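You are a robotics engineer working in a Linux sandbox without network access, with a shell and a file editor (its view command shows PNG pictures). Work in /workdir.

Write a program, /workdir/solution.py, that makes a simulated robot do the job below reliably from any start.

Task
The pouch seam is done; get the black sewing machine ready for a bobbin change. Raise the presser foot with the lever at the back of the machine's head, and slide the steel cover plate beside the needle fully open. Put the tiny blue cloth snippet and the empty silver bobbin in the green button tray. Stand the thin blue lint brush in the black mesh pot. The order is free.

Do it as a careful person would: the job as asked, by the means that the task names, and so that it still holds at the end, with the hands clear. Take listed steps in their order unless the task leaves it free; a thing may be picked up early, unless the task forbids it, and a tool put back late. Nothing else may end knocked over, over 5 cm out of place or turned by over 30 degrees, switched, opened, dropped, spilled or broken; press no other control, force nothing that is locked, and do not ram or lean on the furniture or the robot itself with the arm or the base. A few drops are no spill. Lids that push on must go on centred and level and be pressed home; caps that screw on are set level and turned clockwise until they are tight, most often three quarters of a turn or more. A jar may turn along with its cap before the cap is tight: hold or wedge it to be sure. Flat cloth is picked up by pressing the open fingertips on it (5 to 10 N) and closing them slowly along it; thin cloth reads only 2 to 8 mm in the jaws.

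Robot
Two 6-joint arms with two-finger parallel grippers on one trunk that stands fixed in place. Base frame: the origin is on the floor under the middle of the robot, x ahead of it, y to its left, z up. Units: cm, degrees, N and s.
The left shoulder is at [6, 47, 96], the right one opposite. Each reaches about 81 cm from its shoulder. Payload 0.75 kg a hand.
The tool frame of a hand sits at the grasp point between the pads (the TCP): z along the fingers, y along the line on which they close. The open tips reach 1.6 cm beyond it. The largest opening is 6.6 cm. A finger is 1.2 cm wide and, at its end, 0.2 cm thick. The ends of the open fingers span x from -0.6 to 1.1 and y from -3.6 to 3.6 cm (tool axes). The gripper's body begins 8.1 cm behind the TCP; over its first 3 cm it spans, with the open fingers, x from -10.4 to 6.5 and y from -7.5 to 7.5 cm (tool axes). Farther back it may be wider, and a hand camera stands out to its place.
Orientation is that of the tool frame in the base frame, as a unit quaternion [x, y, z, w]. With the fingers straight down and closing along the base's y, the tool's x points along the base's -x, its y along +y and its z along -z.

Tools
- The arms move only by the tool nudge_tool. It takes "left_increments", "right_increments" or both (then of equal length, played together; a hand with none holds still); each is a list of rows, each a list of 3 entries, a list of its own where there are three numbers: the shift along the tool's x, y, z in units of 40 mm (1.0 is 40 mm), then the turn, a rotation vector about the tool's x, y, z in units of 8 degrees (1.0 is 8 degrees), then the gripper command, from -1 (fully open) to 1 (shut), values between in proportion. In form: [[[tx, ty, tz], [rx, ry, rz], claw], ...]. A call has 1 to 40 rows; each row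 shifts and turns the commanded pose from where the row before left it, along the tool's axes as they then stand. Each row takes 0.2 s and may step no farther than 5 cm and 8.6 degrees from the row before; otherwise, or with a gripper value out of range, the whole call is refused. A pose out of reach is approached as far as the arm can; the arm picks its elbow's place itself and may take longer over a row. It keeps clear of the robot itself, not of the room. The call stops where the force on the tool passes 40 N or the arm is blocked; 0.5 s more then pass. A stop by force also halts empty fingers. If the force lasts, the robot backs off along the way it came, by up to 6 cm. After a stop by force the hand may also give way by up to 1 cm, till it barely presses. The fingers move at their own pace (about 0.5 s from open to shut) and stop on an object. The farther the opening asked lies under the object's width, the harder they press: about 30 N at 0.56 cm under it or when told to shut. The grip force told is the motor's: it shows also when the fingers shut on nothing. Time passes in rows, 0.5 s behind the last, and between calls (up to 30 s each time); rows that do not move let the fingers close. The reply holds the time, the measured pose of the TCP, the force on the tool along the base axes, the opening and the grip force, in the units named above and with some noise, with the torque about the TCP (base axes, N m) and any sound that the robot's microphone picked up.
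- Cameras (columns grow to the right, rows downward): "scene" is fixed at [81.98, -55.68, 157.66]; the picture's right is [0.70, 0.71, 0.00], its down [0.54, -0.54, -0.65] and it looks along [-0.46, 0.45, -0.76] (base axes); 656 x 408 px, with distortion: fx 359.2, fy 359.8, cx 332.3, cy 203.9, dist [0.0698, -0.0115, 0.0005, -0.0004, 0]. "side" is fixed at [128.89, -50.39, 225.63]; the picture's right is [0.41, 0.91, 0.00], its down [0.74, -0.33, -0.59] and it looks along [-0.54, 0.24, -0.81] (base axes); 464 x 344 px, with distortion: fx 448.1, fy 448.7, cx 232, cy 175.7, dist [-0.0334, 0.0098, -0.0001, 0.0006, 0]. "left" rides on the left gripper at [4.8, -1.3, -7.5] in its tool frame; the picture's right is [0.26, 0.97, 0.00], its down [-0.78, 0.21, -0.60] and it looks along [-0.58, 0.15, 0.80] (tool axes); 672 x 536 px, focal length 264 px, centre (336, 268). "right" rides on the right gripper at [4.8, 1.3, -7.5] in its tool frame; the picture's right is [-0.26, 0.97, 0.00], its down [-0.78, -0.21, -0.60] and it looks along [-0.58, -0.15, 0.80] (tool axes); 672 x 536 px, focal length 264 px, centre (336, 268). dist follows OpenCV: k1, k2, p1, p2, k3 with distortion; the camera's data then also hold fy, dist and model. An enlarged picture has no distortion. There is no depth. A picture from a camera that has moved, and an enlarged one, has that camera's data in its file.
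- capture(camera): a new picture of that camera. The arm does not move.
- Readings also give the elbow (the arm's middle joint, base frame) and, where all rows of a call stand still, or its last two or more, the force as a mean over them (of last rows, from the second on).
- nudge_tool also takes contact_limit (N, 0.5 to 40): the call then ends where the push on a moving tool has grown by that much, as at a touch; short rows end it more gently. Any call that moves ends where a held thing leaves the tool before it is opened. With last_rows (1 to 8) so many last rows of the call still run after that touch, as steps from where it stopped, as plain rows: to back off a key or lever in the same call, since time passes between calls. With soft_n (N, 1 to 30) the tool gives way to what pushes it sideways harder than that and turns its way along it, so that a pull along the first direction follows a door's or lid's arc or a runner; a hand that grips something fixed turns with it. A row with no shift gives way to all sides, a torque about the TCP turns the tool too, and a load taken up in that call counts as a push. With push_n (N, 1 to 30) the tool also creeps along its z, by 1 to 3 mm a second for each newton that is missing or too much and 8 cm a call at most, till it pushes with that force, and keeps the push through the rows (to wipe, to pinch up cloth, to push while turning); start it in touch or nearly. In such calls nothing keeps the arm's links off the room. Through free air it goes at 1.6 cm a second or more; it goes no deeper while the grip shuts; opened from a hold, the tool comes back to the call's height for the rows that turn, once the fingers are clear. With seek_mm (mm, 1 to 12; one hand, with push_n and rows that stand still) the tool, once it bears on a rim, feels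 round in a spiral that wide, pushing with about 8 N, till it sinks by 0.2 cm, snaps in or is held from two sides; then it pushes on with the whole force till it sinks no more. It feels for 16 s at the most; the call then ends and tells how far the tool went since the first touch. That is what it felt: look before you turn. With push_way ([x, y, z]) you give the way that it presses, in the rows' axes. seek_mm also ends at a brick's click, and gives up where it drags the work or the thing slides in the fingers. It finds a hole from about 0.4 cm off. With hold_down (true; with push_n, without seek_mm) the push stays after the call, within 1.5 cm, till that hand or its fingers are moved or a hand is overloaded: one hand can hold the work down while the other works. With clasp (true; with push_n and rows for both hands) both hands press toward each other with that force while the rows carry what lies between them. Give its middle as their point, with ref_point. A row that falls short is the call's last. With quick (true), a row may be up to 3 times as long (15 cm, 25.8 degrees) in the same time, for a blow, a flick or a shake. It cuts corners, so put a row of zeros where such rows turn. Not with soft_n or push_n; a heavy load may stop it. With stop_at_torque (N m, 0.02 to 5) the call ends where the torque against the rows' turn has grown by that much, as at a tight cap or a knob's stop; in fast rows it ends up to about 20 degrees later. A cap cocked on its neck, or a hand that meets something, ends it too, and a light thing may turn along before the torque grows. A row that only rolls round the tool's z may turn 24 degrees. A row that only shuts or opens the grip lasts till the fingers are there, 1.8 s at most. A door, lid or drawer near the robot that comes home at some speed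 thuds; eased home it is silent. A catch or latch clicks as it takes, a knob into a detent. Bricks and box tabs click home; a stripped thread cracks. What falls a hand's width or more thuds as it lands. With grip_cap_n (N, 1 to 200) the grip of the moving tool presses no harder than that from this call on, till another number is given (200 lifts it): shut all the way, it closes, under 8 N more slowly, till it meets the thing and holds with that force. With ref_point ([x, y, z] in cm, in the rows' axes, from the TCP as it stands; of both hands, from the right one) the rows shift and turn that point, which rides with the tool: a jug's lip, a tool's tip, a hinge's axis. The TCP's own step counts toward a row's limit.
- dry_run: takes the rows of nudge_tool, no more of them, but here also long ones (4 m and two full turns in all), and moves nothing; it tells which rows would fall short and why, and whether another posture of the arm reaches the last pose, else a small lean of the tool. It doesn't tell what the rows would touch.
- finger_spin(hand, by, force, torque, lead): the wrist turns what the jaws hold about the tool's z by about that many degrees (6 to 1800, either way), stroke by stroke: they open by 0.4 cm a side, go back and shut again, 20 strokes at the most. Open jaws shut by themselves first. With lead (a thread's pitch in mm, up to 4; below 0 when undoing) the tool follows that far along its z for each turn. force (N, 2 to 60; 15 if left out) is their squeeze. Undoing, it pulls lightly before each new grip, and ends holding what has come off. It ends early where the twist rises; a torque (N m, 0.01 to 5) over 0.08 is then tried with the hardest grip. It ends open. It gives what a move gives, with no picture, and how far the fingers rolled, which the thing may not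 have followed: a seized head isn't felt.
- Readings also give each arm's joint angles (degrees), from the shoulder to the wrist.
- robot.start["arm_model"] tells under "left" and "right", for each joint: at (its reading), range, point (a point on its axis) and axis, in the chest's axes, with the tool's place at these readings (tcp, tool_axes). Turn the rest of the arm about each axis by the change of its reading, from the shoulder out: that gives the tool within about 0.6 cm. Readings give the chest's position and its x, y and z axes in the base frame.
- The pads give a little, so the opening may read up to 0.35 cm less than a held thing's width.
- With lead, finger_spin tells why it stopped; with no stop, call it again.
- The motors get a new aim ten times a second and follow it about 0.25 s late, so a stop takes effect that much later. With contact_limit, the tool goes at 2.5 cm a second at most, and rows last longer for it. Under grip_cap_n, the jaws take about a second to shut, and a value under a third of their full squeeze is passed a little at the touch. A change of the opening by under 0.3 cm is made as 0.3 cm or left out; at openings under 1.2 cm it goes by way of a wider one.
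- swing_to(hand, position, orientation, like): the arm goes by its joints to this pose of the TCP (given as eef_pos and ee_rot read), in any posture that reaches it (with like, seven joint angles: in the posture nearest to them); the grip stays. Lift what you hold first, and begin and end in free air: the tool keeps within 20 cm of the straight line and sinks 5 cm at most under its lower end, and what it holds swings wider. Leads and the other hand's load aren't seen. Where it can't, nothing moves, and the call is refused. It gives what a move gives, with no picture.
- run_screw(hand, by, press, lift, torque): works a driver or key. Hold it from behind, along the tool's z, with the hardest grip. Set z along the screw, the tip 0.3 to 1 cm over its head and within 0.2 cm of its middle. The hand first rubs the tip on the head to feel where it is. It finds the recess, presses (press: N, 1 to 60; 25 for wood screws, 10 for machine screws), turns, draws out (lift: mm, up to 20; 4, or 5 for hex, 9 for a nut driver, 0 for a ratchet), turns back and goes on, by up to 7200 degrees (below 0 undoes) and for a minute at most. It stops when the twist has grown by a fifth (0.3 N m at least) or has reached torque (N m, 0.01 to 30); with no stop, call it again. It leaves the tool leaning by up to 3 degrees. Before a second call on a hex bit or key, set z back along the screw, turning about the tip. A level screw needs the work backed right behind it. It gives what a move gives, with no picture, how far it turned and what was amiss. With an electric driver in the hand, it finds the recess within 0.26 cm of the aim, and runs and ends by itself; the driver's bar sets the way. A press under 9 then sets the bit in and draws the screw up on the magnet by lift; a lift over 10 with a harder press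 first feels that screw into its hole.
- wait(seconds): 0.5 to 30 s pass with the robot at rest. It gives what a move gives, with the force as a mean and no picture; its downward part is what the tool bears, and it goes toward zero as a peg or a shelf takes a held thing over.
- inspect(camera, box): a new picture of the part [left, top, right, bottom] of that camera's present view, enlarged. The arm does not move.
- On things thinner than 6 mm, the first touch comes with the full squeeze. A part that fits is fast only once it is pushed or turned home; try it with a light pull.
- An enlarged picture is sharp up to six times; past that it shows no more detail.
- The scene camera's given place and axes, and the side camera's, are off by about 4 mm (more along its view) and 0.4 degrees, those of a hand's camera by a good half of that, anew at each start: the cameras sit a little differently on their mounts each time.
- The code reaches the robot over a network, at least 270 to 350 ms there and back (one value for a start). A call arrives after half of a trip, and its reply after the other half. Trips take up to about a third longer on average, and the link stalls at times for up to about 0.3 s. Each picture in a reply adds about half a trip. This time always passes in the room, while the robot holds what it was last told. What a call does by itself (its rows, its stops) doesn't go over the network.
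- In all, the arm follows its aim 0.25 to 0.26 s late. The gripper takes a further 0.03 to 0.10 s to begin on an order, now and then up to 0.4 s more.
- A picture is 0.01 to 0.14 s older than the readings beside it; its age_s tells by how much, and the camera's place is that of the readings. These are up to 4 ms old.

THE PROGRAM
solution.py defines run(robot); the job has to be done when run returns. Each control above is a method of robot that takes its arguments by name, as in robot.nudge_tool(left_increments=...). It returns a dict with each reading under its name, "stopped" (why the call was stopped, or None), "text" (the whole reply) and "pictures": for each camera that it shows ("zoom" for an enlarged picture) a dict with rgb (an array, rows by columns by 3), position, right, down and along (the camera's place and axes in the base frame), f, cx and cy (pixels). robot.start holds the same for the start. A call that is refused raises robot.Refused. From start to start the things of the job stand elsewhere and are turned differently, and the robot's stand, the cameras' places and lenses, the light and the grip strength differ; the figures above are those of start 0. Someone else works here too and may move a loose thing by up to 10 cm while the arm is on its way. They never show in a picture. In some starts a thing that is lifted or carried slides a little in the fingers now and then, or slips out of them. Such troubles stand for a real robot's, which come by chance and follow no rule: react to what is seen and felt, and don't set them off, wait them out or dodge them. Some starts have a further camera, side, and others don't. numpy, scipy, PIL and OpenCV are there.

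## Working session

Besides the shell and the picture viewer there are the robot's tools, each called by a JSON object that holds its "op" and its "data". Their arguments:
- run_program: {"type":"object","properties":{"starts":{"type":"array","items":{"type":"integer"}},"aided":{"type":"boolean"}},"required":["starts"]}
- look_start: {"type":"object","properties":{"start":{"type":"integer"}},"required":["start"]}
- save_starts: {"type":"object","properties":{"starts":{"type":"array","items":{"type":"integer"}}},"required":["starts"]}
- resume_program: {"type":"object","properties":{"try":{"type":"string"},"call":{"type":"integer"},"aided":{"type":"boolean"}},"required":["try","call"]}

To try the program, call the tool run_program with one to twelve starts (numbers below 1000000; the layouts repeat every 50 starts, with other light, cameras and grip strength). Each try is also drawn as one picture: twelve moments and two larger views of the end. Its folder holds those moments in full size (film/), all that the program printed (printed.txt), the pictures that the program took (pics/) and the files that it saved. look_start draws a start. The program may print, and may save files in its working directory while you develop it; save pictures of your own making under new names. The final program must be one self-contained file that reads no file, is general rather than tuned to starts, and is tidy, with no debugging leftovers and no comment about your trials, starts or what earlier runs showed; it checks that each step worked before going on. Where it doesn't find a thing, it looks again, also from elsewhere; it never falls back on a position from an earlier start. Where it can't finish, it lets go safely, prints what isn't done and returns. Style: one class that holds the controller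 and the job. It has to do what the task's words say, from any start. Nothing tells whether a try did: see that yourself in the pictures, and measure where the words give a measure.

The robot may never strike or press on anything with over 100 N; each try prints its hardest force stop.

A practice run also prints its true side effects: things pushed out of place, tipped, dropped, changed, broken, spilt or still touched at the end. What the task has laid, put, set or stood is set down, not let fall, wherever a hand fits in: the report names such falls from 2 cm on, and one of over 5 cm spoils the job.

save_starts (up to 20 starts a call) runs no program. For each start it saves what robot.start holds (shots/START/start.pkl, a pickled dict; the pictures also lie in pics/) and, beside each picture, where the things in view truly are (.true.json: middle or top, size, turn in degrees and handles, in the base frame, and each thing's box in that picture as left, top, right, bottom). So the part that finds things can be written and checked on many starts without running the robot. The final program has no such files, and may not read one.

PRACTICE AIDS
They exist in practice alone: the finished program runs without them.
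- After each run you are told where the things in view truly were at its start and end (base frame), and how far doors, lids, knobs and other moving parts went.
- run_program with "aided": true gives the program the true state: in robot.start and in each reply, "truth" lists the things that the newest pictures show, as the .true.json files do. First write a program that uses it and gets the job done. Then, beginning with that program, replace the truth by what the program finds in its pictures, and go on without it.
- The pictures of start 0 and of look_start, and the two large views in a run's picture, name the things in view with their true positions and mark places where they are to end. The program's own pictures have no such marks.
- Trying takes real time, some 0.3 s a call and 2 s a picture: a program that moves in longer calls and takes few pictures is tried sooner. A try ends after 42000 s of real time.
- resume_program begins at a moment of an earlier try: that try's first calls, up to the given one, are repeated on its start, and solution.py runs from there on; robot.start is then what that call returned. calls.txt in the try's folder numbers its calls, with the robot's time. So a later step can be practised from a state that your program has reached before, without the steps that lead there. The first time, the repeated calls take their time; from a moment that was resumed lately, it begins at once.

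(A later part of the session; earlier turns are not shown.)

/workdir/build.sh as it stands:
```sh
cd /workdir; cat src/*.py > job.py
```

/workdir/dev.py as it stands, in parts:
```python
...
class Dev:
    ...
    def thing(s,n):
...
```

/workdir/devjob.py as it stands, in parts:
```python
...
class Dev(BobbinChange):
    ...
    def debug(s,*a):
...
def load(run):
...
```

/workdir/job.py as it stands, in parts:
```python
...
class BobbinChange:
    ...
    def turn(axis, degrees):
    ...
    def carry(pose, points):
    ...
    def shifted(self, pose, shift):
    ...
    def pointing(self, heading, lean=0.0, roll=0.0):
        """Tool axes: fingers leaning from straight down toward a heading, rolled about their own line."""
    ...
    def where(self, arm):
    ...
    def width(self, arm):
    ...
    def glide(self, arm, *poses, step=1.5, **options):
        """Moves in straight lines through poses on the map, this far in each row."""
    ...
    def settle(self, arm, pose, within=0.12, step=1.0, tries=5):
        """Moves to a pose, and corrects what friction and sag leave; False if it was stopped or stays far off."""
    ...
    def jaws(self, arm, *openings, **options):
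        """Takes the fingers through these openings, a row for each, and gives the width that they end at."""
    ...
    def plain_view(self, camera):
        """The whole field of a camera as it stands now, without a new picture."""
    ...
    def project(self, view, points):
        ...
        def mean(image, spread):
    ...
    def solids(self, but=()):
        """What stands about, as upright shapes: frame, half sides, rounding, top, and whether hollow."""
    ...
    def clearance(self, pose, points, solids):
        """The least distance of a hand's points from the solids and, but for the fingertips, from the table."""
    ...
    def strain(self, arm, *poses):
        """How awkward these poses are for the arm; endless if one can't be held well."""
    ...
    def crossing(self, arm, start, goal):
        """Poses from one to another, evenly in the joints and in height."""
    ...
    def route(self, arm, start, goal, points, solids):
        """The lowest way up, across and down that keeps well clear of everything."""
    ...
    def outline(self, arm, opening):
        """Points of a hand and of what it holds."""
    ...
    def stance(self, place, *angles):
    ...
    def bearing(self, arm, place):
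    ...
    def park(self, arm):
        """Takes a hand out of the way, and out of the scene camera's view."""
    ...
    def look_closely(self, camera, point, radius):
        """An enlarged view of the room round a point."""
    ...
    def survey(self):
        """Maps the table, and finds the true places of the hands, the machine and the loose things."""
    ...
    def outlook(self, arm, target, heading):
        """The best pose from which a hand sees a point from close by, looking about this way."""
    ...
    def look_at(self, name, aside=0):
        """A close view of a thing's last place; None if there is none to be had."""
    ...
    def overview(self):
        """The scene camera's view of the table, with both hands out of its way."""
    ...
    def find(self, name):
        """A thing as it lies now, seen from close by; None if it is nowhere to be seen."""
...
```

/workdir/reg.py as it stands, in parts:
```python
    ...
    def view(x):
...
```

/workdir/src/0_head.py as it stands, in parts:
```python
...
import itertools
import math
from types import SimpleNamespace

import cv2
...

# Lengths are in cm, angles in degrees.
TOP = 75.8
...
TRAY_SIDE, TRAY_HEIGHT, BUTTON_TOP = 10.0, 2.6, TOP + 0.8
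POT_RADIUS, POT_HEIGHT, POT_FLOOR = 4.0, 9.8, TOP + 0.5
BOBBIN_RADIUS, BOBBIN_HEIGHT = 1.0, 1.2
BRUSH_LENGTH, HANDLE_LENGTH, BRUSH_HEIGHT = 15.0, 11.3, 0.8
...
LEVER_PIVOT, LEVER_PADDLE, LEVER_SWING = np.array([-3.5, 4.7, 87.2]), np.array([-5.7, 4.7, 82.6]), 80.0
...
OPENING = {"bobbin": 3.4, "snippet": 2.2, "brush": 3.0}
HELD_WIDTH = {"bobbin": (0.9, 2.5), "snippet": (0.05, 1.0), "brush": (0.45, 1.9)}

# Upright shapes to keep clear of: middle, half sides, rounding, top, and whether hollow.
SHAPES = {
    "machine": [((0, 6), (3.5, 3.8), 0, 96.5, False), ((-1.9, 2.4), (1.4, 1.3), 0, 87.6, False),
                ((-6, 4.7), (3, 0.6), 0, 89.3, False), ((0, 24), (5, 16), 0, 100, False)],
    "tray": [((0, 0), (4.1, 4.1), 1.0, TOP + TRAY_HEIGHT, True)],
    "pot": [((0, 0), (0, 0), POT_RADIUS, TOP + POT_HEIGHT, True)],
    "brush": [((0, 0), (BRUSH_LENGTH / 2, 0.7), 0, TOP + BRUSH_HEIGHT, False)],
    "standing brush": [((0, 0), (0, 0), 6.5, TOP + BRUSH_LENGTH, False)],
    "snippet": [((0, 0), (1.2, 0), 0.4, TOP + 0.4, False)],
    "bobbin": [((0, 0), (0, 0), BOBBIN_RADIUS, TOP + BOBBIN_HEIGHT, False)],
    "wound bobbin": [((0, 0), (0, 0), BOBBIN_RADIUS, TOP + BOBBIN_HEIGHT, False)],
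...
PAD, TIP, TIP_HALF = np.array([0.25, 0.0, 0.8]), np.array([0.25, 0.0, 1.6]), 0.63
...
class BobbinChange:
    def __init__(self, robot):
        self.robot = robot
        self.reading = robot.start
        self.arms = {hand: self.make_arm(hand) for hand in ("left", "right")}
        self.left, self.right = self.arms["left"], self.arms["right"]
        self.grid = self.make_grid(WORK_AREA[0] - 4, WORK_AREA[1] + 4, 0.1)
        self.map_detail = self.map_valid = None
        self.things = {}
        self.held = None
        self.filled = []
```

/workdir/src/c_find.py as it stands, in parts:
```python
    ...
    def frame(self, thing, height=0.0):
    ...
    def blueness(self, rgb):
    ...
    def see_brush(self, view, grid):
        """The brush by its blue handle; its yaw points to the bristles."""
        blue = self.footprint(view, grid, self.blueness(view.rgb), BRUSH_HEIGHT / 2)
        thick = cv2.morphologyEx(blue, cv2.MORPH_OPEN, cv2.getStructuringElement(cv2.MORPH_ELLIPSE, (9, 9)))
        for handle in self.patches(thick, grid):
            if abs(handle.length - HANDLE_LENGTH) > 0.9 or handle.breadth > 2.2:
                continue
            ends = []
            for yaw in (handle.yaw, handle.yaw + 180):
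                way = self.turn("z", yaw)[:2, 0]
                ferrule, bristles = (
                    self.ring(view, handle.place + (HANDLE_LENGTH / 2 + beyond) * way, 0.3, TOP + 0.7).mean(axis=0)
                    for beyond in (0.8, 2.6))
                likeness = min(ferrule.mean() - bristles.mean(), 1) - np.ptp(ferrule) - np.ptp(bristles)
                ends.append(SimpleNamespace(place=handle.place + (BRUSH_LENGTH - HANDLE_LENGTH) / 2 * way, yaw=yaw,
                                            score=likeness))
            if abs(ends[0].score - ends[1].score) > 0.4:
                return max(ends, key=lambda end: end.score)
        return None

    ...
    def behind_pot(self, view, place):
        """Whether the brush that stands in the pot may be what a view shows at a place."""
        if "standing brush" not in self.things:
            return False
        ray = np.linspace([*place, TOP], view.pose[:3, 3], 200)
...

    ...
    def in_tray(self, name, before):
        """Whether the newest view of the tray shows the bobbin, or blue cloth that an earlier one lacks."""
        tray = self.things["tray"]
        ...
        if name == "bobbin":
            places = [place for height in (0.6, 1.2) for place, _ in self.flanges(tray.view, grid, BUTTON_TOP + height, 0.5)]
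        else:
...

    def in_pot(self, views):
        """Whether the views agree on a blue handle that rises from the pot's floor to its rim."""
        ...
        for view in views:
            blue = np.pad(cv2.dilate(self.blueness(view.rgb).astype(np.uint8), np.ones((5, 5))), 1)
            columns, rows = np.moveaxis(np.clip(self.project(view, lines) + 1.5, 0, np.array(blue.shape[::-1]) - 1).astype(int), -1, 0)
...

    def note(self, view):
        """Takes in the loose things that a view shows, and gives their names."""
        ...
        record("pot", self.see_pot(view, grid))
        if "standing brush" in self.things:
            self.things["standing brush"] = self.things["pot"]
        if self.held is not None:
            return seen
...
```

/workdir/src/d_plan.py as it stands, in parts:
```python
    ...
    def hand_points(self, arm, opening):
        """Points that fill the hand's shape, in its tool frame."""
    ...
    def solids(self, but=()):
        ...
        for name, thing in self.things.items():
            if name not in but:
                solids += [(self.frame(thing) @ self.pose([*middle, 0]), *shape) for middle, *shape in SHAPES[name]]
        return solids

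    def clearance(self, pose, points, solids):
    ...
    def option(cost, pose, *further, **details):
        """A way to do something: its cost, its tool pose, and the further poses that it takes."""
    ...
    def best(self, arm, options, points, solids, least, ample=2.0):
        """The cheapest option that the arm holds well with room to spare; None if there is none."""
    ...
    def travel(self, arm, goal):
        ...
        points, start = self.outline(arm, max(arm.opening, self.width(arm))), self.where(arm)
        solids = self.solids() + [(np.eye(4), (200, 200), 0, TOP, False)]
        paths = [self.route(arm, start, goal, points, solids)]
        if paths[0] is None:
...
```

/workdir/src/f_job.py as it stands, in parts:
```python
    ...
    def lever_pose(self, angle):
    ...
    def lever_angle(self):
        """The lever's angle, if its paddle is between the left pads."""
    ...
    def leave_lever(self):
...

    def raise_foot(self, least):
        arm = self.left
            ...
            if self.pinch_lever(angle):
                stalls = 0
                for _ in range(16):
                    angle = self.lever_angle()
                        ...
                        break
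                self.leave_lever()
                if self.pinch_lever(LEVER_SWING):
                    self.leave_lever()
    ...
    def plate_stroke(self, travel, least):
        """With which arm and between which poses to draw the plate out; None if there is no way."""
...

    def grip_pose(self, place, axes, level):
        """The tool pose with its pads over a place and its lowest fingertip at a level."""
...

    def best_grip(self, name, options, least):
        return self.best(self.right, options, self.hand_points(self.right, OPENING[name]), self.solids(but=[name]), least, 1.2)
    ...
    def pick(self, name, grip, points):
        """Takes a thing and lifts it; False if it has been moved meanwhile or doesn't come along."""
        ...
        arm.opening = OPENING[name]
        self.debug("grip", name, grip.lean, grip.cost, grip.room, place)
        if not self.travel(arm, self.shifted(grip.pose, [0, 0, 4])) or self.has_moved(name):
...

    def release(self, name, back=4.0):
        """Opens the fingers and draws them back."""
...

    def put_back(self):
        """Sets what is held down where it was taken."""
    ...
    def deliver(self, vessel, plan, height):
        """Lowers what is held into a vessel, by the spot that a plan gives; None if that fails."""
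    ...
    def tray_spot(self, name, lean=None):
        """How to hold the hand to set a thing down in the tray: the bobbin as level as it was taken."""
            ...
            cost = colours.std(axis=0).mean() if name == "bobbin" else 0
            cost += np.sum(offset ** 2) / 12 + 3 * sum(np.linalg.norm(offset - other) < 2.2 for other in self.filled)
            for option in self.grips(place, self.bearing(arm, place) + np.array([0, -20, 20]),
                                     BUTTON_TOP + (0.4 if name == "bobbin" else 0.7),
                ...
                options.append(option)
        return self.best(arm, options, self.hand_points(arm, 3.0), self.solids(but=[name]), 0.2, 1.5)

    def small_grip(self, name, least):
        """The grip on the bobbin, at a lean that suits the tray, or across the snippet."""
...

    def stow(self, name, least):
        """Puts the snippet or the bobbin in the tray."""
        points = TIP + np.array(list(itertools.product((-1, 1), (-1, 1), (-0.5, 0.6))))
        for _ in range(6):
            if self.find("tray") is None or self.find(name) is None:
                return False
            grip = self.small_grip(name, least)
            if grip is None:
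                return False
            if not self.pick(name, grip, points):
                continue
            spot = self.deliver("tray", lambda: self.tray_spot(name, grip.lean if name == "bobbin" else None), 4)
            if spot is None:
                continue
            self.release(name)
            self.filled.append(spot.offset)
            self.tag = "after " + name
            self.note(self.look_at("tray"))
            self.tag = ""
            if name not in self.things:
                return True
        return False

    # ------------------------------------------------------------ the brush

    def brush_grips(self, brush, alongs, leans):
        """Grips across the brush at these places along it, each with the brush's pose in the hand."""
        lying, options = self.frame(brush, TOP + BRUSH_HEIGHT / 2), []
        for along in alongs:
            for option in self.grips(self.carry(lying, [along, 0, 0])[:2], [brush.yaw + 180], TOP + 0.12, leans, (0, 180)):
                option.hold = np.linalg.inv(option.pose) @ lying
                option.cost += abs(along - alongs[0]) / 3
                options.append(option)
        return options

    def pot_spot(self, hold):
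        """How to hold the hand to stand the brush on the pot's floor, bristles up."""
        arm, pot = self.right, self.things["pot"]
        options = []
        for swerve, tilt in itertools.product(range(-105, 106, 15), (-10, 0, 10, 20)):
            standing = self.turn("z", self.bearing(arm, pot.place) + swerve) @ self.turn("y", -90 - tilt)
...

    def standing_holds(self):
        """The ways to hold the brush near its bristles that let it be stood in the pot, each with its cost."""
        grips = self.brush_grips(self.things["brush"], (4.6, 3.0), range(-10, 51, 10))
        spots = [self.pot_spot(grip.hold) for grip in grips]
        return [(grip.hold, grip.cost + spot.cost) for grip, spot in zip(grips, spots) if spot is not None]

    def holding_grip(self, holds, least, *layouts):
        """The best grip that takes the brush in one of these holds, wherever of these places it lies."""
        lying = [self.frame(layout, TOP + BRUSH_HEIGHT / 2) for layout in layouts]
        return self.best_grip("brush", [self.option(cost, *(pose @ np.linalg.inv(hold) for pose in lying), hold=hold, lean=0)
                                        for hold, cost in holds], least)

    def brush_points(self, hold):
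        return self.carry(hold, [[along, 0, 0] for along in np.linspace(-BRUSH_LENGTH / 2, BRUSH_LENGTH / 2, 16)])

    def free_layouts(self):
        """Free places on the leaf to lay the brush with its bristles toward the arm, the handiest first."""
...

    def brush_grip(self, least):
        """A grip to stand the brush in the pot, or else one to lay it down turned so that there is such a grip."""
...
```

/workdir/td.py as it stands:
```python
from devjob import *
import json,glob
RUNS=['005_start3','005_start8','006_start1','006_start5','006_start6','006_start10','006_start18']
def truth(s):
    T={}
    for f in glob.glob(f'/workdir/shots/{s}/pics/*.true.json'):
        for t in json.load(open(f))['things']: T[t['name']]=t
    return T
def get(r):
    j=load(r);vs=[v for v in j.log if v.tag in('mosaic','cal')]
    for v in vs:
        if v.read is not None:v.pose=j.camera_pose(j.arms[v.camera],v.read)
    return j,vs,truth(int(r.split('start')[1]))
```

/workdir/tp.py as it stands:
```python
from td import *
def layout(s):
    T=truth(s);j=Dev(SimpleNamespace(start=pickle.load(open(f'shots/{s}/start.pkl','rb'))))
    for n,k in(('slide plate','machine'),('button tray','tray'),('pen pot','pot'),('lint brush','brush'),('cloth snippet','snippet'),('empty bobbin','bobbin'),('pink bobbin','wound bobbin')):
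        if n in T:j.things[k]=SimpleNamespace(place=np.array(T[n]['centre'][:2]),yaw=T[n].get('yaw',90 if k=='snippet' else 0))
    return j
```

```bash
cd /workdir; python3 - <<'E'
from td import *
j=load('011_start1');arm=j.right
for m in j.moves[-4:]:print(m[0],len(m[1]),m[4]['clock'],m[4]['right_eef_pos'],m[4]['right_joint angles'],m[4]['stopped'])
s=j.where(arm);pts=j.outline(arm,6.6);sol=j.solids()
print(s,[round(j.clearance(s,pts,[x]),1) for x in sol],j.strain(arm,s))
print(j.outlook(arm,np.array([*j.things['pot'].place,TOP+7]),j.bearing(arm,j.things['pot'].place)))
w=j.stance(*WAYPOINT['right']);p=j.route(arm,s,w,pts,sol);print(p and len(p))
for lift in(0,5,12,24):
    a=j.shifted(s,[0,0,lift]);print(lift,[round(j.clearance(p,pts,sol),1) for p in j.crossing(arm,a,w)])
E
```

```text
right 2 358.9 [37.82, -32.47, 99.83] [-6.9, 17.2, 0.0, 113.7, 67.8, 99.6, -133.3] None
right 12 363.9 [37.75, -32.31, 89.03] [-6.7, 33.0, 0.0, 115.2, 66.4, 92.8, -149.5] None
right 1 366.8 [37.81, -32.28, 88.9] [-6.6, 33.3, 0.0, 115.0, 66.3, 92.8, -149.9] None
right 9 369.5 [39.4, -39.89, 90.41] [-17.1, 34.8, 0.0, 107.2, 58.1, 101.6, -147.2] None
[[  0.04  -0.98  -0.22  39.51]
 [ -0.16  -0.22   0.96 -39.39]
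 [ -0.99  -0.    -0.16  90.58]
 [  0.     0.     0.     1.  ]] [np.float64(9.7), np.float64(-0.9), np.float64(9.7), np.float64(9.7), np.float64(9.7), np.float64(9.7), np.float64(9.7), np.float64(5.7), np.float64(9.7), np.float64(1.5)] 0.26283334923198115
namespace(cost=np.float64(1.000065754241774), pose=array([[ -0.86,  -0.46,   0.23,  33.63],
       [ -0.45,   0.89,   0.12, -32.66],
       [ -0.26,   0.  ,  -0.97, 103.34],
       [  0.  ,   0.  ,   0.  ,   1.  ]]), poses=[array([[ -0.86,  -0.46,   0.23,  33.63],
       [ -0.45,   0.89,   0.12, -32.66],
       [ -0.26,   0.  ,  -0.97, 103.34],
       [  0.  ,   0.  ,   0.  ,   1.  ]])], arm=namespace(name='right', side=np.float64(1.0), shoulder=array([  6.  , -47.01,  95.99]), upper=np.float64(30.581218092155844), fore=np.float64(30.00200993266951), palm=np.float64(19.97116170882405), crank=11.228545269486581, limits=array([[-175.,  175.],
       [-104.,   70.],
       [   2.,  178.],
       [-175.,  175.],
       [-105.,  126.],
       [-175.,  175.]]), mount=array([[-0.26, -0.78, -0.58,  4.77],
       [ 0.97, -0.21, -0.15,  1.29],
       [ 0.  , -0.6 ,  0.8 , -7.45],
       [ 0.  ,  0.  ,  0.  ,  1.  ]]), errors=array([-0.49,  0.23, -0.25,  1.59, -1.45, -0.33,  0.05, -0.18, -0.01,  0.02, -0.08, -0.07,  0.1 , -0.12, -0.11,  0.15,  0.01, -0.25, -0.61,  0.67,  0.49]), fixes=[(array([[ -0.94,  -0.34,   0.  ,  32.01],
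       [ -0.34,   0.94,  -0.  , -23.7 ],
       [  0.  ,  -0.  ,  -1.  , 103.94],
       [  0.  ,   0.  ,   0.  ,   1.  ]]), array([[ -0.08,   0.8 ,   0.6 ,  26.51],
       [  1.  ,   0.04,   0.08, -23.  ],
       [  0.04,   0.6 ,  -0.8 , 111.97],
       [  0.  ,   0.  ,   0.  ,   1.  ]]), array([ 32.01, -23.7 , 103.94]), array([[ 6.75,  0.  ,  0.  ,  0.  ,  0.  ,  0.  ],
       [-0.52,  6.84,  0.  ,  0.  ,  0.  ,  0.  ],
       [-0.67, -0.93,  7.59,  0.  ,  0.  ,  0.  ],
       [-1.02, -2.67, -1.61, 11.12,  0.  ,  0.  ],
       [ 2.22,  0.52,  0.92,  1.9 , 13.73,  0.  ],
       [ 1.79, -1.63, -0.19, -0.34, -1.28, 12.15]])), (array([[ -0.87,   0.49,  -0.  ,  38.46],
       [  0.49,   0.87,  -0.04, -19.48],
       [ -0.02,  -0.04,  -1.  ,  95.37],
       [  0.  ,   0.  ,   0.  ,   1.  ]]), array([[  0.71,   0.57,   0.42,  34.7 ],
       [  0.71,  -0.57,  -0.43, -14.54],
       [ -0.01,   0.6 ,  -0.8 , 103.29],
       [  0.  ,   0.  ,   0.  ,   1.  ]]), array([ 37.95, -18.02,  95.98]), array([[ 3.49,  0.  ,  0.  ,  0.  ,  0.  ,  0.  ],
       [-0.96,  2.98,  0.  ,  0.  ,  0.  ,  0.  ],
       [-0.09,  1.18,  6.49,  0.  ,  0.  ,  0.  ],
       [ 0.06, -3.78,  0.45, 11.58,  0.  ,  0.  ],
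       [ 4.14, -0.03,  0.54,  0.13, 13.28,  0.  ],
       [-0.8 , -1.57,  0.08,  0.3 , -0.42, 12.63]])), (array([[  0.43,  -0.9 ,   0.  ,  38.66],
       [ -0.9 ,  -0.43,  -0.04, -19.18],
       [  0.03,   0.01,  -1.  ,  95.37],
       [  0.  ,   0.  ,   0.  ,   1.  ]]), array([[ -0.99,  -0.14,  -0.09,  39.02],
       [ -0.17,   0.79,   0.59, -23.  ],
       [ -0.01,   0.6 ,  -0.8 , 103.28],
       [  0.  ,   0.  ,   0.  ,   1.  ]]), array([ 38.25, -17.89,  95.85]), array([[ 6.31,  0.  ,  0.  ,  0.  ,  0.  ,  0.  ],
       [-0.31,  7.06,  0.  ,  0.  ,  0.  ,  0.  ],
       [-0.41, -0.97,  7.49,  0.  ,  0.  ,  0.  ],
       [-0.73, -2.16, -1.47, 12.89,  0.  ,  0.  ],
       [ 1.88,  0.52,  0.64,  1.36, 14.72,  0.  ],
       [ 2.18, -1.13, -0.26, -0.41, -0.83, 13.34]])), (array([[ -0.7 ,  -0.59,   0.39,  50.06],
       [ -0.54,   0.8 ,   0.25, -15.1 ],
       [ -0.47,  -0.03,  -0.88,  95.12],
       [  0.  ,   0.  ,   0.  ,   1.  ]]), array([[ -0.38,   0.43,   0.82,  42.68],
       [  0.92,   0.06,   0.39, -17.63],
       [  0.12,   0.9 ,  -0.41,  99.9 ],
       [  0.  ,   0.  ,   0.  ,   1.  ]]), array([ 49.88, -14.06,  95.89]), array([[ 6.88,  0.  ,  0.  ,  0.  ,  0.  ,  0.  ],
       [-0.08,  6.87,  0.  ,  0.  ,  0.  ,  0.  ],
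       [-1.47, -1.11,  7.07,  0.  ,  0.  ,  0.  ],
       [-1.11, -2.2 , -2.18, 12.6 ,  0.  ,  0.  ],
       [ 1.61,  0.05,  1.17,  1.59, 14.63,  0.  ],
       [ 1.67, -1.1 ,  0.47,  0.87, -1.36, 14.18]])), (array([[  0.  ,  -1.  ,  -0.04,  43.58],
       [ -0.83,  -0.02,   0.56, -28.56],
       [ -0.56,   0.03,  -0.83,  94.95],
       [  0.  ,   0.  ,   0.  ,   1.  ]]), array([[ -0.96,   0.22,   0.16,  42.37],
       [  0.22,   0.28,   0.93, -36.33],
       [  0.16,   0.93,  -0.32,  98.89],
       [  0.  ,   0.  ,   0.  ,   1.  ]]), array([ 43.88, -27.87,  95.76]), array([[ 6.18,  0.  ,  0.  ,  0.  ,  0.  ,  0.  ],
       [ 0.77,  6.58,  0.  ,  0.  ,  0.  ,  0.  ],
       [-0.23, -2.24,  6.4 ,  0.  ,  0.  ,  0.  ],
       [-0.57, -2.48, -2.97, 11.4 ,  0.  ,  0.  ],
       [ 0.44,  0.61,  1.16,  0.55, 14.13,  0.  ],
       [ 3.36, -1.42, -0.46,  0.51,  1.76, 11.95]])), (array([[ -0.43,   0.86,   0.26,  42.36],
       [  0.72,   0.5 ,  -0.47, -23.18],
       [ -0.54,  -0.02,  -0.84,  96.06],
       [  0.  ,   0.  ,   0.  ,   1.  ]]), array([[  0.95,   0.01,   0.31,  39.12],
       [  0.29,  -0.42,  -0.86, -14.42],
       [  0.13,   0.91,  -0.4 , 100.06],
       [  0.  ,   0.  ,   0.  ,   1.  ]]), array([ 41.86, -22.11,  96.  ]), array([[ 2.13,  0.  ,  0.  ,  0.  ,  0.  ,  0.  ],
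       [-0.36,  2.94,  0.  ,  0.  ,  0.  ,  0.  ],
       [-0.57,  2.89,  5.62,  0.  ,  0.  ,  0.  ],
       [ 0.29, -4.08,  1.58, 11.16,  0.  ,  0.  ],
       [ 3.64, -0.02,  1.49,  0.5 , 12.5 ,  0.  ],
       [-2.8 , -0.66,  0.94,  1.12, -2.32, 11.46]])), (array([[ -0.57,  -0.82,  -0.09,  36.42],
       [ -0.8 ,   0.57,  -0.19, -11.17],
       [  0.21,  -0.03,  -0.98, 103.73],
       [  0.  ,   0.  ,   0.  ,   1.  ]]), array([[ -0.64,   0.67,   0.38,  32.86],
       [  0.76,   0.59,   0.25, -11.88],
       [ -0.05,   0.45,  -0.89, 112.36],
       [  0.  ,   0.  ,   0.  ,   1.  ]]), array([ 35.97, -10.04, 103.92]), array([[ 7.41,  0.  ,  0.  ,  0.  ,  0.  ,  0.  ],
       [-0.56,  6.65,  0.  ,  0.  ,  0.  ,  0.  ],
       [-0.51, -0.45,  7.74,  0.  ,  0.  ,  0.  ],
       [-0.78, -2.63, -1.38, 12.04,  0.  ,  0.  ],
       [ 1.68,  0.25,  0.71,  1.52, 14.08,  0.  ],
       [ 1.06, -1.74,  0.37, -0.87, -1.77, 13.09]])), (array([[-0.58, -0.71,  0.4 , 48.35],
       [-0.61,  0.7 ,  0.37, -6.78],
       [-0.54, -0.02, -0.84, 89.03],
       [ 0.  ,  0.  ,  0.  ,  1.  ]]), array([[ -0.52,   0.36,   0.78,  41.44],
       [  0.84,   0.06,   0.54, -10.62],
       [  0.14,   0.93,  -0.33,  93.13],
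       [  0.  ,   0.  ,   0.  ,   1.  ]]), array([48.3 , -5.92, 89.67]), array([[ 6.75,  0.  ,  0.  ,  0.  ,  0.  ,  0.  ],
       [-0.32,  6.52,  0.  ,  0.  ,  0.  ,  0.  ],
       [-1.74, -1.76,  6.45,  0.  ,  0.  ,  0.  ],
       [-0.79, -1.9 , -1.82, 13.3 ,  0.  ,  0.  ],
       [ 1.64,  0.57,  1.9 ,  1.09, 14.23,  0.  ],
       [ 1.04, -1.37, -0.13,  0.43,  0.26, 14.9 ]])), (array([[-0.53, -0.83,  0.15, 36.03],
       [-0.82,  0.55,  0.17, -5.74],
       [-0.22, -0.04, -0.97, 90.91],
       [ 0.  ,  0.  ,  0.  ,  1.  ]]), array([[-0.66,  0.5 ,  0.56, 30.76],
       [ 0.75,  0.38,  0.53, -8.98],
       [ 0.05,  0.77, -0.63, 97.46],
       [ 0.  ,  0.  ,  0.  ,  1.  ]]), array([35.77, -4.5 , 91.43]), array([[ 6.84,  0.  ,  0.  ,  0.  ,  0.  ,  0.  ],
       [-0.45,  6.16,  0.  ,  0.  ,  0.  ,  0.  ],
       [-0.47, -1.16,  7.17,  0.  ,  0.  ,  0.  ],
       [-0.47, -2.03, -1.43, 13.02,  0.  ,  0.  ],
       [ 1.42,  0.95,  1.07,  0.82, 14.56,  0.  ],
       [ 1.31, -2.15, -0.33, -0.18,  0.77, 13.37]])), (array([[-0.64, -0.71,  0.3 , 49.74],
       [-0.66,  0.71,  0.27, -5.4 ],
       [-0.41, -0.03, -0.91, 90.59],
       [ 0.  ,  0.  ,  0.  ,  1.  ]]), array([[-0.51,  0.46,  0.73, 43.18],
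       [ 0.86,  0.16,  0.49, -8.64],
       [ 0.11,  0.87, -0.47, 95.88],
       [ 0.  ,  0.  ,  0.  ,  1.  ]]), array([49.6 , -4.44, 91.18]), array([[ 6.48,  0.  ,  0.  ,  0.  ,  0.  ,  0.  ],
       [-1.34,  6.09,  0.  ,  0.  ,  0.  ,  0.  ],
       [-1.63, -1.53,  6.8 ,  0.  ,  0.  ,  0.  ],
       [-1.19, -2.15, -1.78, 13.2 ,  0.  ,  0.  ],
       [ 1.79,  0.89,  1.6 ,  1.33, 14.15,  0.  ],
       [ 0.96, -1.69,  0.04,  0.59,  0.4 , 14.29]])), (array([[-0.64, -0.71,  0.29, 49.73],
       [-0.66,  0.71,  0.26, -5.39],
       [-0.39, -0.03, -0.92, 90.25],
       [ 0.  ,  0.  ,  0.  ,  1.  ]]), array([[-0.51,  0.47,  0.72, 43.23],
       [ 0.86,  0.18,  0.49, -8.55],
       [ 0.1 ,  0.87, -0.49, 95.64],
       [ 0.  ,  0.  ,  0.  ,  1.  ]]), array([49.6 , -4.4 , 90.85]), array([[ 6.5 ,  0.  ,  0.  ,  0.  ,  0.  ,  0.  ],
       [-1.23,  6.26,  0.  ,  0.  ,  0.  ,  0.  ],
       [-1.54, -1.45,  6.84,  0.  ,  0.  ,  0.  ],
       [-1.12, -2.01, -1.77, 13.25,  0.  ,  0.  ],
       [ 1.8 ,  0.86,  1.52,  1.21, 14.21,  0.  ],
       [ 0.95, -1.63,  0.05,  0.63,  0.37, 14.35]])), (array([[ -0.62,  -0.76,   0.17,  38.69],
       [ -0.74,   0.65,   0.16, -11.62],
       [ -0.24,  -0.03,  -0.97,  91.18],
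       [  0.  ,   0.  ,   0.  ,   1.  ]]), array([[ -0.56,   0.54,   0.62,  33.  ],
       [  0.83,   0.31,   0.47, -14.47],
       [  0.07,   0.78,  -0.62,  97.66],
       [  0.  ,   0.  ,   0.  ,   1.  ]]), array([ 38.5 , -10.41,  91.75]), array([[ 6.77,  0.  ,  0.  ,  0.  ,  0.  ,  0.  ],
       [-0.22,  7.04,  0.  ,  0.  ,  0.  ,  0.  ],
       [-0.32, -1.35,  7.21,  0.  ,  0.  ,  0.  ],
       [-0.25, -1.92, -1.78, 13.12,  0.  ,  0.  ],
       [ 1.51,  0.67,  0.85,  1.04, 14.78,  0.  ],
       [ 1.59, -1.08, -0.46, -0.66, -0.07, 14.26]])), (array([[-0.64, -0.71,  0.3 , 50.06],
       [-0.65,  0.71,  0.27, -5.36],
       [-0.4 , -0.03, -0.92, 90.49],
       [ 0.  ,  0.  ,  0.  ,  1.  ]]), array([[-0.5 ,  0.46,  0.73, 43.47],
       [ 0.86,  0.16,  0.49, -8.53],
       [ 0.1 ,  0.87, -0.48, 95.79],
       [ 0.  ,  0.  ,  0.  ,  1.  ]]), array([49.95, -4.37, 91.11]), array([[ 6.37,  0.  ,  0.  ,  0.  ,  0.  ,  0.  ],
       [-1.36,  6.12,  0.  ,  0.  ,  0.  ,  0.  ],
       [-1.65, -1.5 ,  6.88,  0.  ,  0.  ,  0.  ],
       [-1.29, -2.36, -1.92, 13.19,  0.  ,  0.  ],
       [ 1.83,  0.73,  1.43,  1.58, 14.29,  0.  ],
       [ 1.02, -1.46,  0.2 ,  0.36, -0.02, 14.58]])), (array([[ -0.85,  -0.48,   0.2 ,  34.53],
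       [ -0.48,   0.87,   0.08, -33.22],
       [ -0.21,  -0.02,  -0.98,  96.46],
       [  0.  ,   0.  ,   0.  ,   1.  ]]), array([[ -0.23,   0.64,   0.74,  27.81],
       [  0.97,   0.1 ,   0.22, -34.06],
       [  0.06,   0.77,  -0.64, 103.13],
       [  0.  ,   0.  ,   0.  ,   1.  ]]), array([ 34.39, -32.06,  97.08]), array([[ 5.49,  0.  ,  0.  ,  0.  ,  0.  ,  0.  ],
       [ 0.49,  6.72,  0.  ,  0.  ,  0.  ,  0.  ],
       [-0.19, -1.97,  6.83,  0.  ,  0.  ,  0.  ],
       [-0.88, -2.39, -2.51, 10.7 ,  0.  ,  0.  ],
       [ 1.61,  0.82,  1.36,  1.33, 13.64,  0.  ],
       [ 3.88, -1.73, -0.96,  0.42,  0.52, 10.79]])), (array([[ -0.69,  -0.7 ,   0.18,  38.03],
       [ -0.69,   0.71,   0.13, -18.06],
       [ -0.23,  -0.03,  -0.97,  90.73],
       [  0.  ,   0.  ,   0.  ,   1.  ]]), array([[ -0.48,   0.57,   0.66,  31.94],
       [  0.87,   0.27,   0.4 , -20.41],
       [  0.05,   0.78,  -0.63,  97.24],
       [  0.  ,   0.  ,   0.  ,   1.  ]]), array([ 37.84, -16.86,  91.32]), array([[ 6.31,  0.  ,  0.  ,  0.  ,  0.  ,  0.  ],
       [-0.03,  6.91,  0.  ,  0.  ,  0.  ,  0.  ],
       [-0.52, -1.43,  7.04,  0.  ,  0.  ,  0.  ],
       [-0.51, -2.08, -1.81, 12.21,  0.  ,  0.  ],
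       [ 1.74,  0.52,  0.98,  0.93, 14.67,  0.  ],
       [ 1.86, -1.3 , -0.45, -0.02, -0.19, 13.9 ]]))], lag=array([0.16, 0.95, 0.25, 0.11, 0.27, 0.14]), lead=array([-1.,  1., -1., -1.,  1.,  1.]), opening=6.6), room=np.float64(3.59110991546882))
None
0 [np.float64(-0.9), np.float64(0.1), np.float64(-0.4), np.float64(-0.6), np.float64(-0.4), np.float64(-0.1), np.float64(0.3), np.float64(0.7), np.float64(1.1), np.float64(1.6), np.float64(2.1), np.float64(2.7), np.float64(3.2), np.float64(3.9), np.float64(4.5), np.float64(5.2), np.float64(6.0), np.float64(6.7), np.float64(7.4), np.float64(8.2), np.float64(8.9), np.float64(9.7), np.float64(10.5), np.float64(11.3), np.float64(12.1), np.float64(12.8), np.float64(13.6)]
5 [np.float64(-0.9), np.float64(0.2), np.float64(1.4), np.float64(2.6), np.float64(3.7), np.float64(3.9), np.float64(4.2), np.float64(4.4), np.float64(4.7), np.float64(5.0), np.float64(5.3), np.float64(5.7), np.float64(6.2), np.float64(6.6), np.float64(7.1), np.float64(7.7), np.float64(8.3), np.float64(8.8), np.float64(9.4), np.float64(10.0), np.float64(10.6), np.float64(11.2), np.float64(11.8), np.float64(12.4), np.float64(13.0), np.float64(13.6)]
12 [np.float64(-0.9), np.float64(0.4), np.float64(1.7), np.float64(3.1), np.float64(4.5), np.float64(6.1), np.float64(7.7), np.float64(9.3), np.float64(9.5), np.float64(9.5), np.float64(9.6), np.float64(9.8), np.float64(10.0), np.float64(10.3), np.float64(10.6), np.float64(10.9), np.float64(11.2), np.float64(11.5), np.float64(11.8), np.float64(12.2), np.float64(12.5), np.float64(12.9), np.float64(13.3), np.float64(13.6)]
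24 [np.float64(-0.9), np.float64(0.7), np.float64(2.3), np.float64(4.0), np.float64(5.8), np.float64(7.6), np.float64(9.5), np.float64(11.3), np.float64(12.7), np.float64(14.1), np.float64(15.5), np.float64(15.6), np.float64(15.3), np.float64(15.0), np.float64(14.8), np.float64(14.6), np.float64(14.4), np.float64(14.2), np.float64(14.0), np.float64(13.8), np.float64(13.6)]
```

```bash
cd /workdir; python3 - <<'E'
def edit(p,*pairs):
    s=open(p).read()
    for a,b in pairs:
        if isinstance(a,tuple):
            i=s.index(a[0]);a=s[i:s.index(a[1],i)] if a[1] else s[i:]
        assert s.count(a)==1,(p,a,s.count(a))
        s=s.replace(a,b)
    open(p,'w').write(s)
open('ed.py','w').write('''def edit(p,*pairs):
    p='/workdir/src/'+p;s=open(p).read()
    for a,b in pairs:
        if isinstance(a,tuple):
            i=s.index(a[0]);a=s[i:s.index(a[1],i)] if a[1] else s[i:]
        assert s.count(a)==1,(p,a,s.count(a))
        s=s.replace(a,b)
    open(p,'w').write(s)
''')
from ed import edit
edit('0_head.py',
 ('''    "standing brush": [((0, 0), (0, 0), 6.5, TOP + BRUSH_LENGTH, False)],\n''','''    "filled pot": [((0, 0), (0, 0), 6.0, POT_FLOOR + BRUSH_LENGTH, False)],\n'''),
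 ("TOP + 0.5\n","TOP + 0.4\n"),
 ("        self.filled = []\n","        self.tray_spots = []\n        self.pot_filled = False\n"))
edit('d_plan.py',
 ('''            if name not in but:
                solids += [(self.frame(thing) @ self.pose([*middle, 0]), *shape) for middle, *shape in SHAPES[name]]
''','''            if name not in but:
                shapes = SHAPES["filled pot" if name == "pot" and self.pot_filled else name]
                solids += [(self.frame(thing) @ self.pose([*middle, 0]), *shape) for middle, *shape in shapes]
'''),
 ('''        solids = self.solids() + [(np.eye(4), (200, 200), 0, TOP, False)]
''','''        solids = [solid for solid in self.solids() + [(np.eye(4), (200, 200), 0, TOP, False)]
                  if self.clearance(self.shifted(start, [0, 0, 40]), points, [solid]) > 2]
'''))
edit('c_find.py',
 ('''        if "standing brush" not in self.things:
''','''        if not self.pot_filled:
'''),
 ('''        if "standing brush" in self.things:
            self.things["standing brush"] = self.things["pot"]
''',''),
 ('''            if abs(handle.length - HANDLE_LENGTH) > 0.9 or handle.breadth > 2.2:''','''            if abs(handle.length - HANDLE_LENGTH) > 0.9 or handle.breadth > 2.2 or self.behind_pot(view, handle.place):'''),
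 ("BUTTON_TOP + height, 0.5)]","BUTTON_TOP + height, 0.55)]"),
 (('''            blue = np.pad(''','''    def note('''),'''            slack = int(view.lens[0, 0] / np.linalg.norm(view.pose[:3, 3] - lines[5, 0, 0])) | 1
            blue = cv2.dilate(self.blueness(view.rgb).astype(np.uint8), np.ones((slack, slack)))
            pixels = self.project(view, lines).reshape(len(rise) * len(disc), -1, 2).astype(np.float32)
            shares.append(cv2.remap(blue, pixels, None, cv2.INTER_NEAREST).reshape(len(rise), -1).mean(axis=0))
        self.debug("in pot", [share.max() for share in shares], np.min(shares, axis=0).max())
        return np.min(shares, axis=0).max() >= 0.6

'''))
edit('f_job.py',
 (('''                stalls = 0
''','''                self.leave_lever()
                if self.pinch'''),'''                self.swing_lever()
'''),
 ('''    def raise_foot(''','''    def swing_lever(self):
        """Draws the pinched paddle along its arc until it meets its stop."""
        for _ in range(18):
            angle = self.lever_angle()
            step = 12 if angle < LEVER_SWING - 22 else 5
            self.glide(self.left, self.lever_pose(angle + step / 2), self.lever_pose(angle + step), step=0.5)
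            self.debug("lever", self.lever_angle(), np.linalg.norm(self.reading["left_force"]))
            if self.width(self.left) < 0.4 or (angle > LEVER_SWING - 8 and self.lever_angle() < angle + 2):
                break

    def raise_foot('''),
 (('''    def grip_pose(''','''    def best_grip('''),'''    def grip_pose(self, place, axes, level, opening=0.0):
        """The tool pose with its pads over a place and its lowest fingertip at a level."""
        pose = self.pose([*place, 0], axes) @ self.pose([-TIP[0], 0, -1.15])
        lowest = TIP - np.sign(axes[2]) * [TIP_HALF, opening / 2, 0]
        return self.shifted(pose, [0, 0, level - self.carry(pose, lowest)[2]])

    def grips(self, place, headings, level, leans=range(0, 56, 5)):
        return [self.option(lean / 45, self.grip_pose(place, self.pointing(heading, lean), level), lean=lean)
                for heading in headings for lean in leans]

'''),
 ('''self.debug("grip", name, grip.lean, grip.cost''','''self.debug("grip", name, grip.pose[2, :3], grip.cost'''),
 (('''    def release(''','''    def put_back('''),'''    def release(self, name, backward=False):
        """Opens the fingers and draws them away, upward or along their own line."""
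        arm, self.held = self.right, None
        self.jaws(arm, OPENING[name] - 0.4)
        here = self.where(arm)
        self.settle(arm, here @ self.pose([0, 0, -RETREAT]) if backward else self.shifted(here, [0, 0, 4]), within=0.8)

'''),
 ("for other in self.filled)","for other in self.tray_spots)"),
 (('''            for option in self.grips(place, self.bearing(arm, place) + np.array([0, -20, 20]),''','''        return self.best(arm, options, self.hand_points(arm, 3.0)'''),
 '''            for heading, slant, drop in itertools.product((0, -20, 20), range(0, 61, 10), (0.4, 1.0, 1.5)):
                axes = self.pointing(self.bearing(arm, place) + heading, slant)
                options.append(self.option(cost + slant / 45 + 2 * drop + (0 if lean is None else abs(slant - lean) / 8),
                                           self.grip_pose(place, axes, BUTTON_TOP + drop), lean=slant, offset=offset))
'''),
 (('''    def stow(''','''    def standing_holds('''),'''    def stow(self, name, least):
        """Puts the snippet or the bobbin in the tray."""
        points = TIP + np.array(list(itertools.product((-1, 1), (-1, 1), (-0.5, 0.6))))
        before, placed = None, False
        for _ in range(7):
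            tray = self.find("tray")
            if tray is None:
                return False
            if before is not None and name not in self.things and self.in_tray(name, before):
                return True
            if self.find(name) is None:
                return placed
            grip, before, placed = self.small_grip(name, least), tray, False
            if grip is None:
                return False
            if self.pick(name, grip, points):
                spot = self.deliver("tray", lambda: self.tray_spot(name, grip.lean if name == "bobbin" else None), 4)
                if spot is not None:
                    self.release(name)
                    self.tray_spots.append(spot.offset)
                    placed = True
        return False

    # ------------------------------------------------------------ the brush

    def lying(self, brush):
        return self.frame(brush, TOP + BRUSH_HEIGHT / 2)

    def brush_grip(self, along, lean, roll, skew=0, bank=0):
        """A grip across the brush, with the brush's pose in the hand once the jaws have squared it."""
        spot = self.lying(self.things["brush"]) @ self.pose([along, 0, 0], self.turn("z", skew))
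        axes = spot[:3, :3] @ self.turn("x", bank) @ self.pointing(180, lean, roll)
        pose = self.grip_pose(spot[:2, 3], axes, TOP + (0.05 if bank else 0.12), OPENING["brush"] - 0.6)
        return self.option(abs(lean) / 45 + abs(skew) / 15 + abs(bank) / 10, pose,
                           hold=np.linalg.inv(pose) @ spot @ self.pose([-along, 0, 0]), layout=None)

    def brush_points(self, frame):
        return self.carry(frame, [[along, 0, 0] for along in np.linspace(-BRUSH_LENGTH / 2, BRUSH_LENGTH / 2, 16)])

    def pot_spot(self, hold):
        """How to hold the hand to stand the brush on the pot's floor, bristles up."""
        arm, pot = self.right, self.things["pot"]
        options = []
        for swerve, tilt in itertools.product(range(-105, 106, 15), (-10, 0, 10, 20)):
            standing = self.turn("z", self.bearing(arm, pot.place) + swerve) @ self.turn("y", -90 - tilt)
            brush = self.pose([*pot.place, POT_FLOOR + 4.6], standing) @ self.pose([BRUSH_LENGTH / 2 - 4.5, 0, 0])
            pose = brush @ np.linalg.inv(hold)
            options.append(self.option(abs(tilt) / 20, pose, self.shifted(pose, [0, 0, POT_HEIGHT + 2]),
                                       pose @ self.pose([0, 0, -RETREAT])))
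        return self.best(arm, options, self.hand_points(arm, OPENING["brush"]), self.solids(but=["brush"]), 0.8)

'''),
 (('''    def standing_holds(''','''    def free_layouts('''),'''    def standing_holds(self):
        """The ways to hold the brush near its bristles that let it be stood in the pot, each with its cost."""
        holds = []
        for along, lean, roll in itertools.product((4.6, 3.0), range(-10, 51, 10), (0, 180)):
            grip = self.brush_grip(along, lean, roll)
            spot = self.pot_spot(grip.hold)
            if spot is not None:
                holds.append((grip.hold, grip.cost + spot.cost + (4.6 - along) / 3))
        return holds

    def standing_grip(self, brush, holds, least):
        """The best grip that takes a brush lying thus in one of these holds."""
        options = [self.option(cost, self.lying(brush) @ np.linalg.inv(hold), hold=hold, layout=None) for hold, cost in holds]
        return self.best_grip("brush", options, least)

'''),
 (('''    def brush_grip(self, least''',None),'''    def turning_grip(self, holds, least):
        """A grip to lay the brush down again, turned so that it can be taken in one of these holds."""
        grips, others = [], self.solids(but=["brush"])
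        for along, *angles in itertools.product((0, -2.5, 2.5, -5, 5), range(-40, 41, 10), (0, 180), (0, -25, 25), (0, -15, 15)):
            grip = self.best_grip("brush", [self.brush_grip(along, *angles)], least)
            if grip is not None and self.clearance(np.eye(4), self.brush_points(grip.pose @ grip.hold), others) > 0.7:
                grip.cost += abs(along) / 4
                grips.append(grip)
        grips, turns = sorted(grips, key=lambda grip: grip.cost)[:60], []
        for layout in self.free_layouts():
            then = self.standing_grip(layout, holds, 0.8)
            lay = then and self.best_grip("brush", [
                self.option(grip.cost, self.lying(layout) @ np.linalg.inv(grip.hold), grip=grip) for grip in grips], least)
            if lay is not None:
                turns.append(self.option(lay.cost + then.cost + layout.cost, lay.grip.pose, lay.pose,
                                         hold=lay.grip.hold, layout=layout, room=lay.grip.room))
            if len(turns) == 20:
                break
        return min(turns, key=lambda turn: turn.cost, default=None)

    def brush_stands(self):
        """Whether a hand's view and the scene camera's show the brush in the pot."""
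        pot = self.find("pot")
        if pot is None or "brush" in self.things:
            return False
        self.park(self.right)
        return self.in_pot([pot.view, self.look_closely("scene", np.array([*pot.place, TOP + 6]), 12)])

    def stand_brush(self, least):
        for _ in range(7):
            if self.pot_filled and self.brush_stands():
                return True
            if self.find("pot") is None or self.find("brush") is None:
                return False
            self.pot_filled, holds = False, self.standing_holds()
            grip = self.standing_grip(self.things["brush"], holds, least) or self.turning_grip(holds, least)
            if grip is None:
                return False
            if not self.pick("brush", grip, self.brush_points(grip.hold)):
                continue
            if grip.layout is not None:
                self.held.origin = grip.poses[1]
                self.put_back()
                self.things["brush"] = grip.layout
                continue
            if self.deliver("pot", lambda: self.pot_spot(grip.hold), POT_HEIGHT + 2) is not None:
                self.release("brush", backward=True)
            self.pot_filled = True
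        return False

    # ------------------------------------------------------------- the job

    def strays(self, names):
        """Which of these things lie on the table after all."""
        for name in names:
            self.things.pop(name, None)
        seen = self.note(self.overview())
        return [name for name in names if name in seen and name in self.note(self.look_at(name))]

    def work(self):
        steps = {"foot": self.raise_foot, "plate": self.open_plate, "snippet": partial(self.stow, "snippet"),
                 "bobbin": partial(self.stow, "bobbin"), "brush": self.stand_brush}
        undone = list(steps)
        if self.survey():
            self.debug({name: (thing.place, round(thing.yaw)) for name, thing in self.things.items()})
            for least in (0.8, 0.4, 0.1):
                for name in list(undone):
                    if steps[name](least):
                        undone.remove(name)
                    self.debug("==", name, name not in undone, self.reading["clock"])
                undone += self.strays([name for name in OPENING if name not in undone])
                if not undone:
                    break
        for arm in self.arms.values():
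            self.park(arm)
        print("Not done: " + "; ".join(STEPS[name] for name in undone) if undone else "All done.")
'''))
edit('0_head.py',
 ("import math\n","import math\nfrom functools import partial\n"),
 ('''# Lengths are in cm''','''STEPS = {"foot": "raise the presser foot", "plate": "slide the cover plate open", "snippet": "put the snippet in the tray",
         "bobbin": "put the empty bobbin in the tray", "brush": "stand the lint brush in the pot"}

# Lengths are in cm'''),
 ('''"brush": (0.45, 1.9)}\n''','''"brush": (0.45, 1.9)}\nRETREAT = 7.0\n'''))
E
sh build.sh
cat > t5.py <<'E'
from tp import *
R=lambda x:np.round(x,1).tolist()
rng=np.random.default_rng(int(sys.argv[1]))
bad=0;t=time.time();n=0;turns=0
base=[layout(s) for s in range(20)]
for k in range(int(sys.argv[2])):
    j=base[k%20];m=j.things['machine'].place;T=j.things
    while True:
        T['tray']=SimpleNamespace(place=m+rng.uniform([2,-35],[19,-11]),yaw=rng.uniform(0,90),view=j.plain_view('scene'))
        T['pot']=SimpleNamespace(place=m+rng.uniform([-6,-50],[20,-38]),yaw=0)
        T['brush']=SimpleNamespace(place=m+rng.uniform([-12,-43],[17,-18]),yaw=rng.uniform(0,360))
        T['bobbin']=SimpleNamespace(place=m+rng.uniform([-2,-45],[21,-20]),yaw=0)
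        W=lambda b:[(f,h,r,1e9,False) for f,h,r,*_ in j.solids(but=b)]
        bp=j.brush_points(j.frame(T['brush'],TOP))
        if j.clearance(np.eye(4),bp,W(['brush']))>2.2 and j.clearance(np.eye(4),np.array([[*T['bobbin'].place,TOP]]),W(['bobbin']))>3.5 and np.linalg.norm(T['tray'].place-T['pot'].place)>13 and np.linalg.norm(T['tray'].place-T['snippet'].place)>7.5:break
    D=lambda n:round(np.linalg.norm(T[n].place-[6,-47]))
    o=[]
    if j.plate_stroke(0,0.1) is None:o.append(('plate',R(T['tray'].place-m)))
    for n in('snippet','bobbin'):
        g=j.small_grip(n,0.1);sp=g and j.tray_spot(n,g.lean if n=='bobbin' else None)
        if not g:o.append((n,D(n),R(T['pot'].place-T[n].place),R(T['tray'].place-T[n].place)))
        elif not sp:o.append(('tray',n,D('tray'),R(T['pot'].place-T['tray'].place)))
    h=j.standing_holds();g=j.standing_grip(T['brush'],h,0.1)
    if not g:turns+=1;g=j.turning_grip(h,0.1)
    if not g:o.append(('brush',len(h),D('brush'),D('pot'),round((T['brush'].yaw-j.bearing(j.right,T['brush'].place))%360)))
    if o:print(k,o)
print('turns',turns,time.time()-t)
E
(python3 t5.py 1 40 > v/o1 2>&1 &) ; python3 t5.py 2 40; sleep 20; cat v/o1
```

```text
16 [('plate', [5.2, -11.3])]
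19 [('plate', [3.3, -12.3])]
37 [('bobbin', 58, [-6.9, -4.6], [-1.0, 11.8])]
turns 7 275.8416805267334
5 [('plate', [3.3, -11.9])]
6 [('plate', [4.7, -12.2])]
14 [('plate', [4.8, -13.0])]
18 [('bobbin', 61, [-9.0, -2.8], [-6.7, 21.9])]
turns 5 272.79783725738525
```

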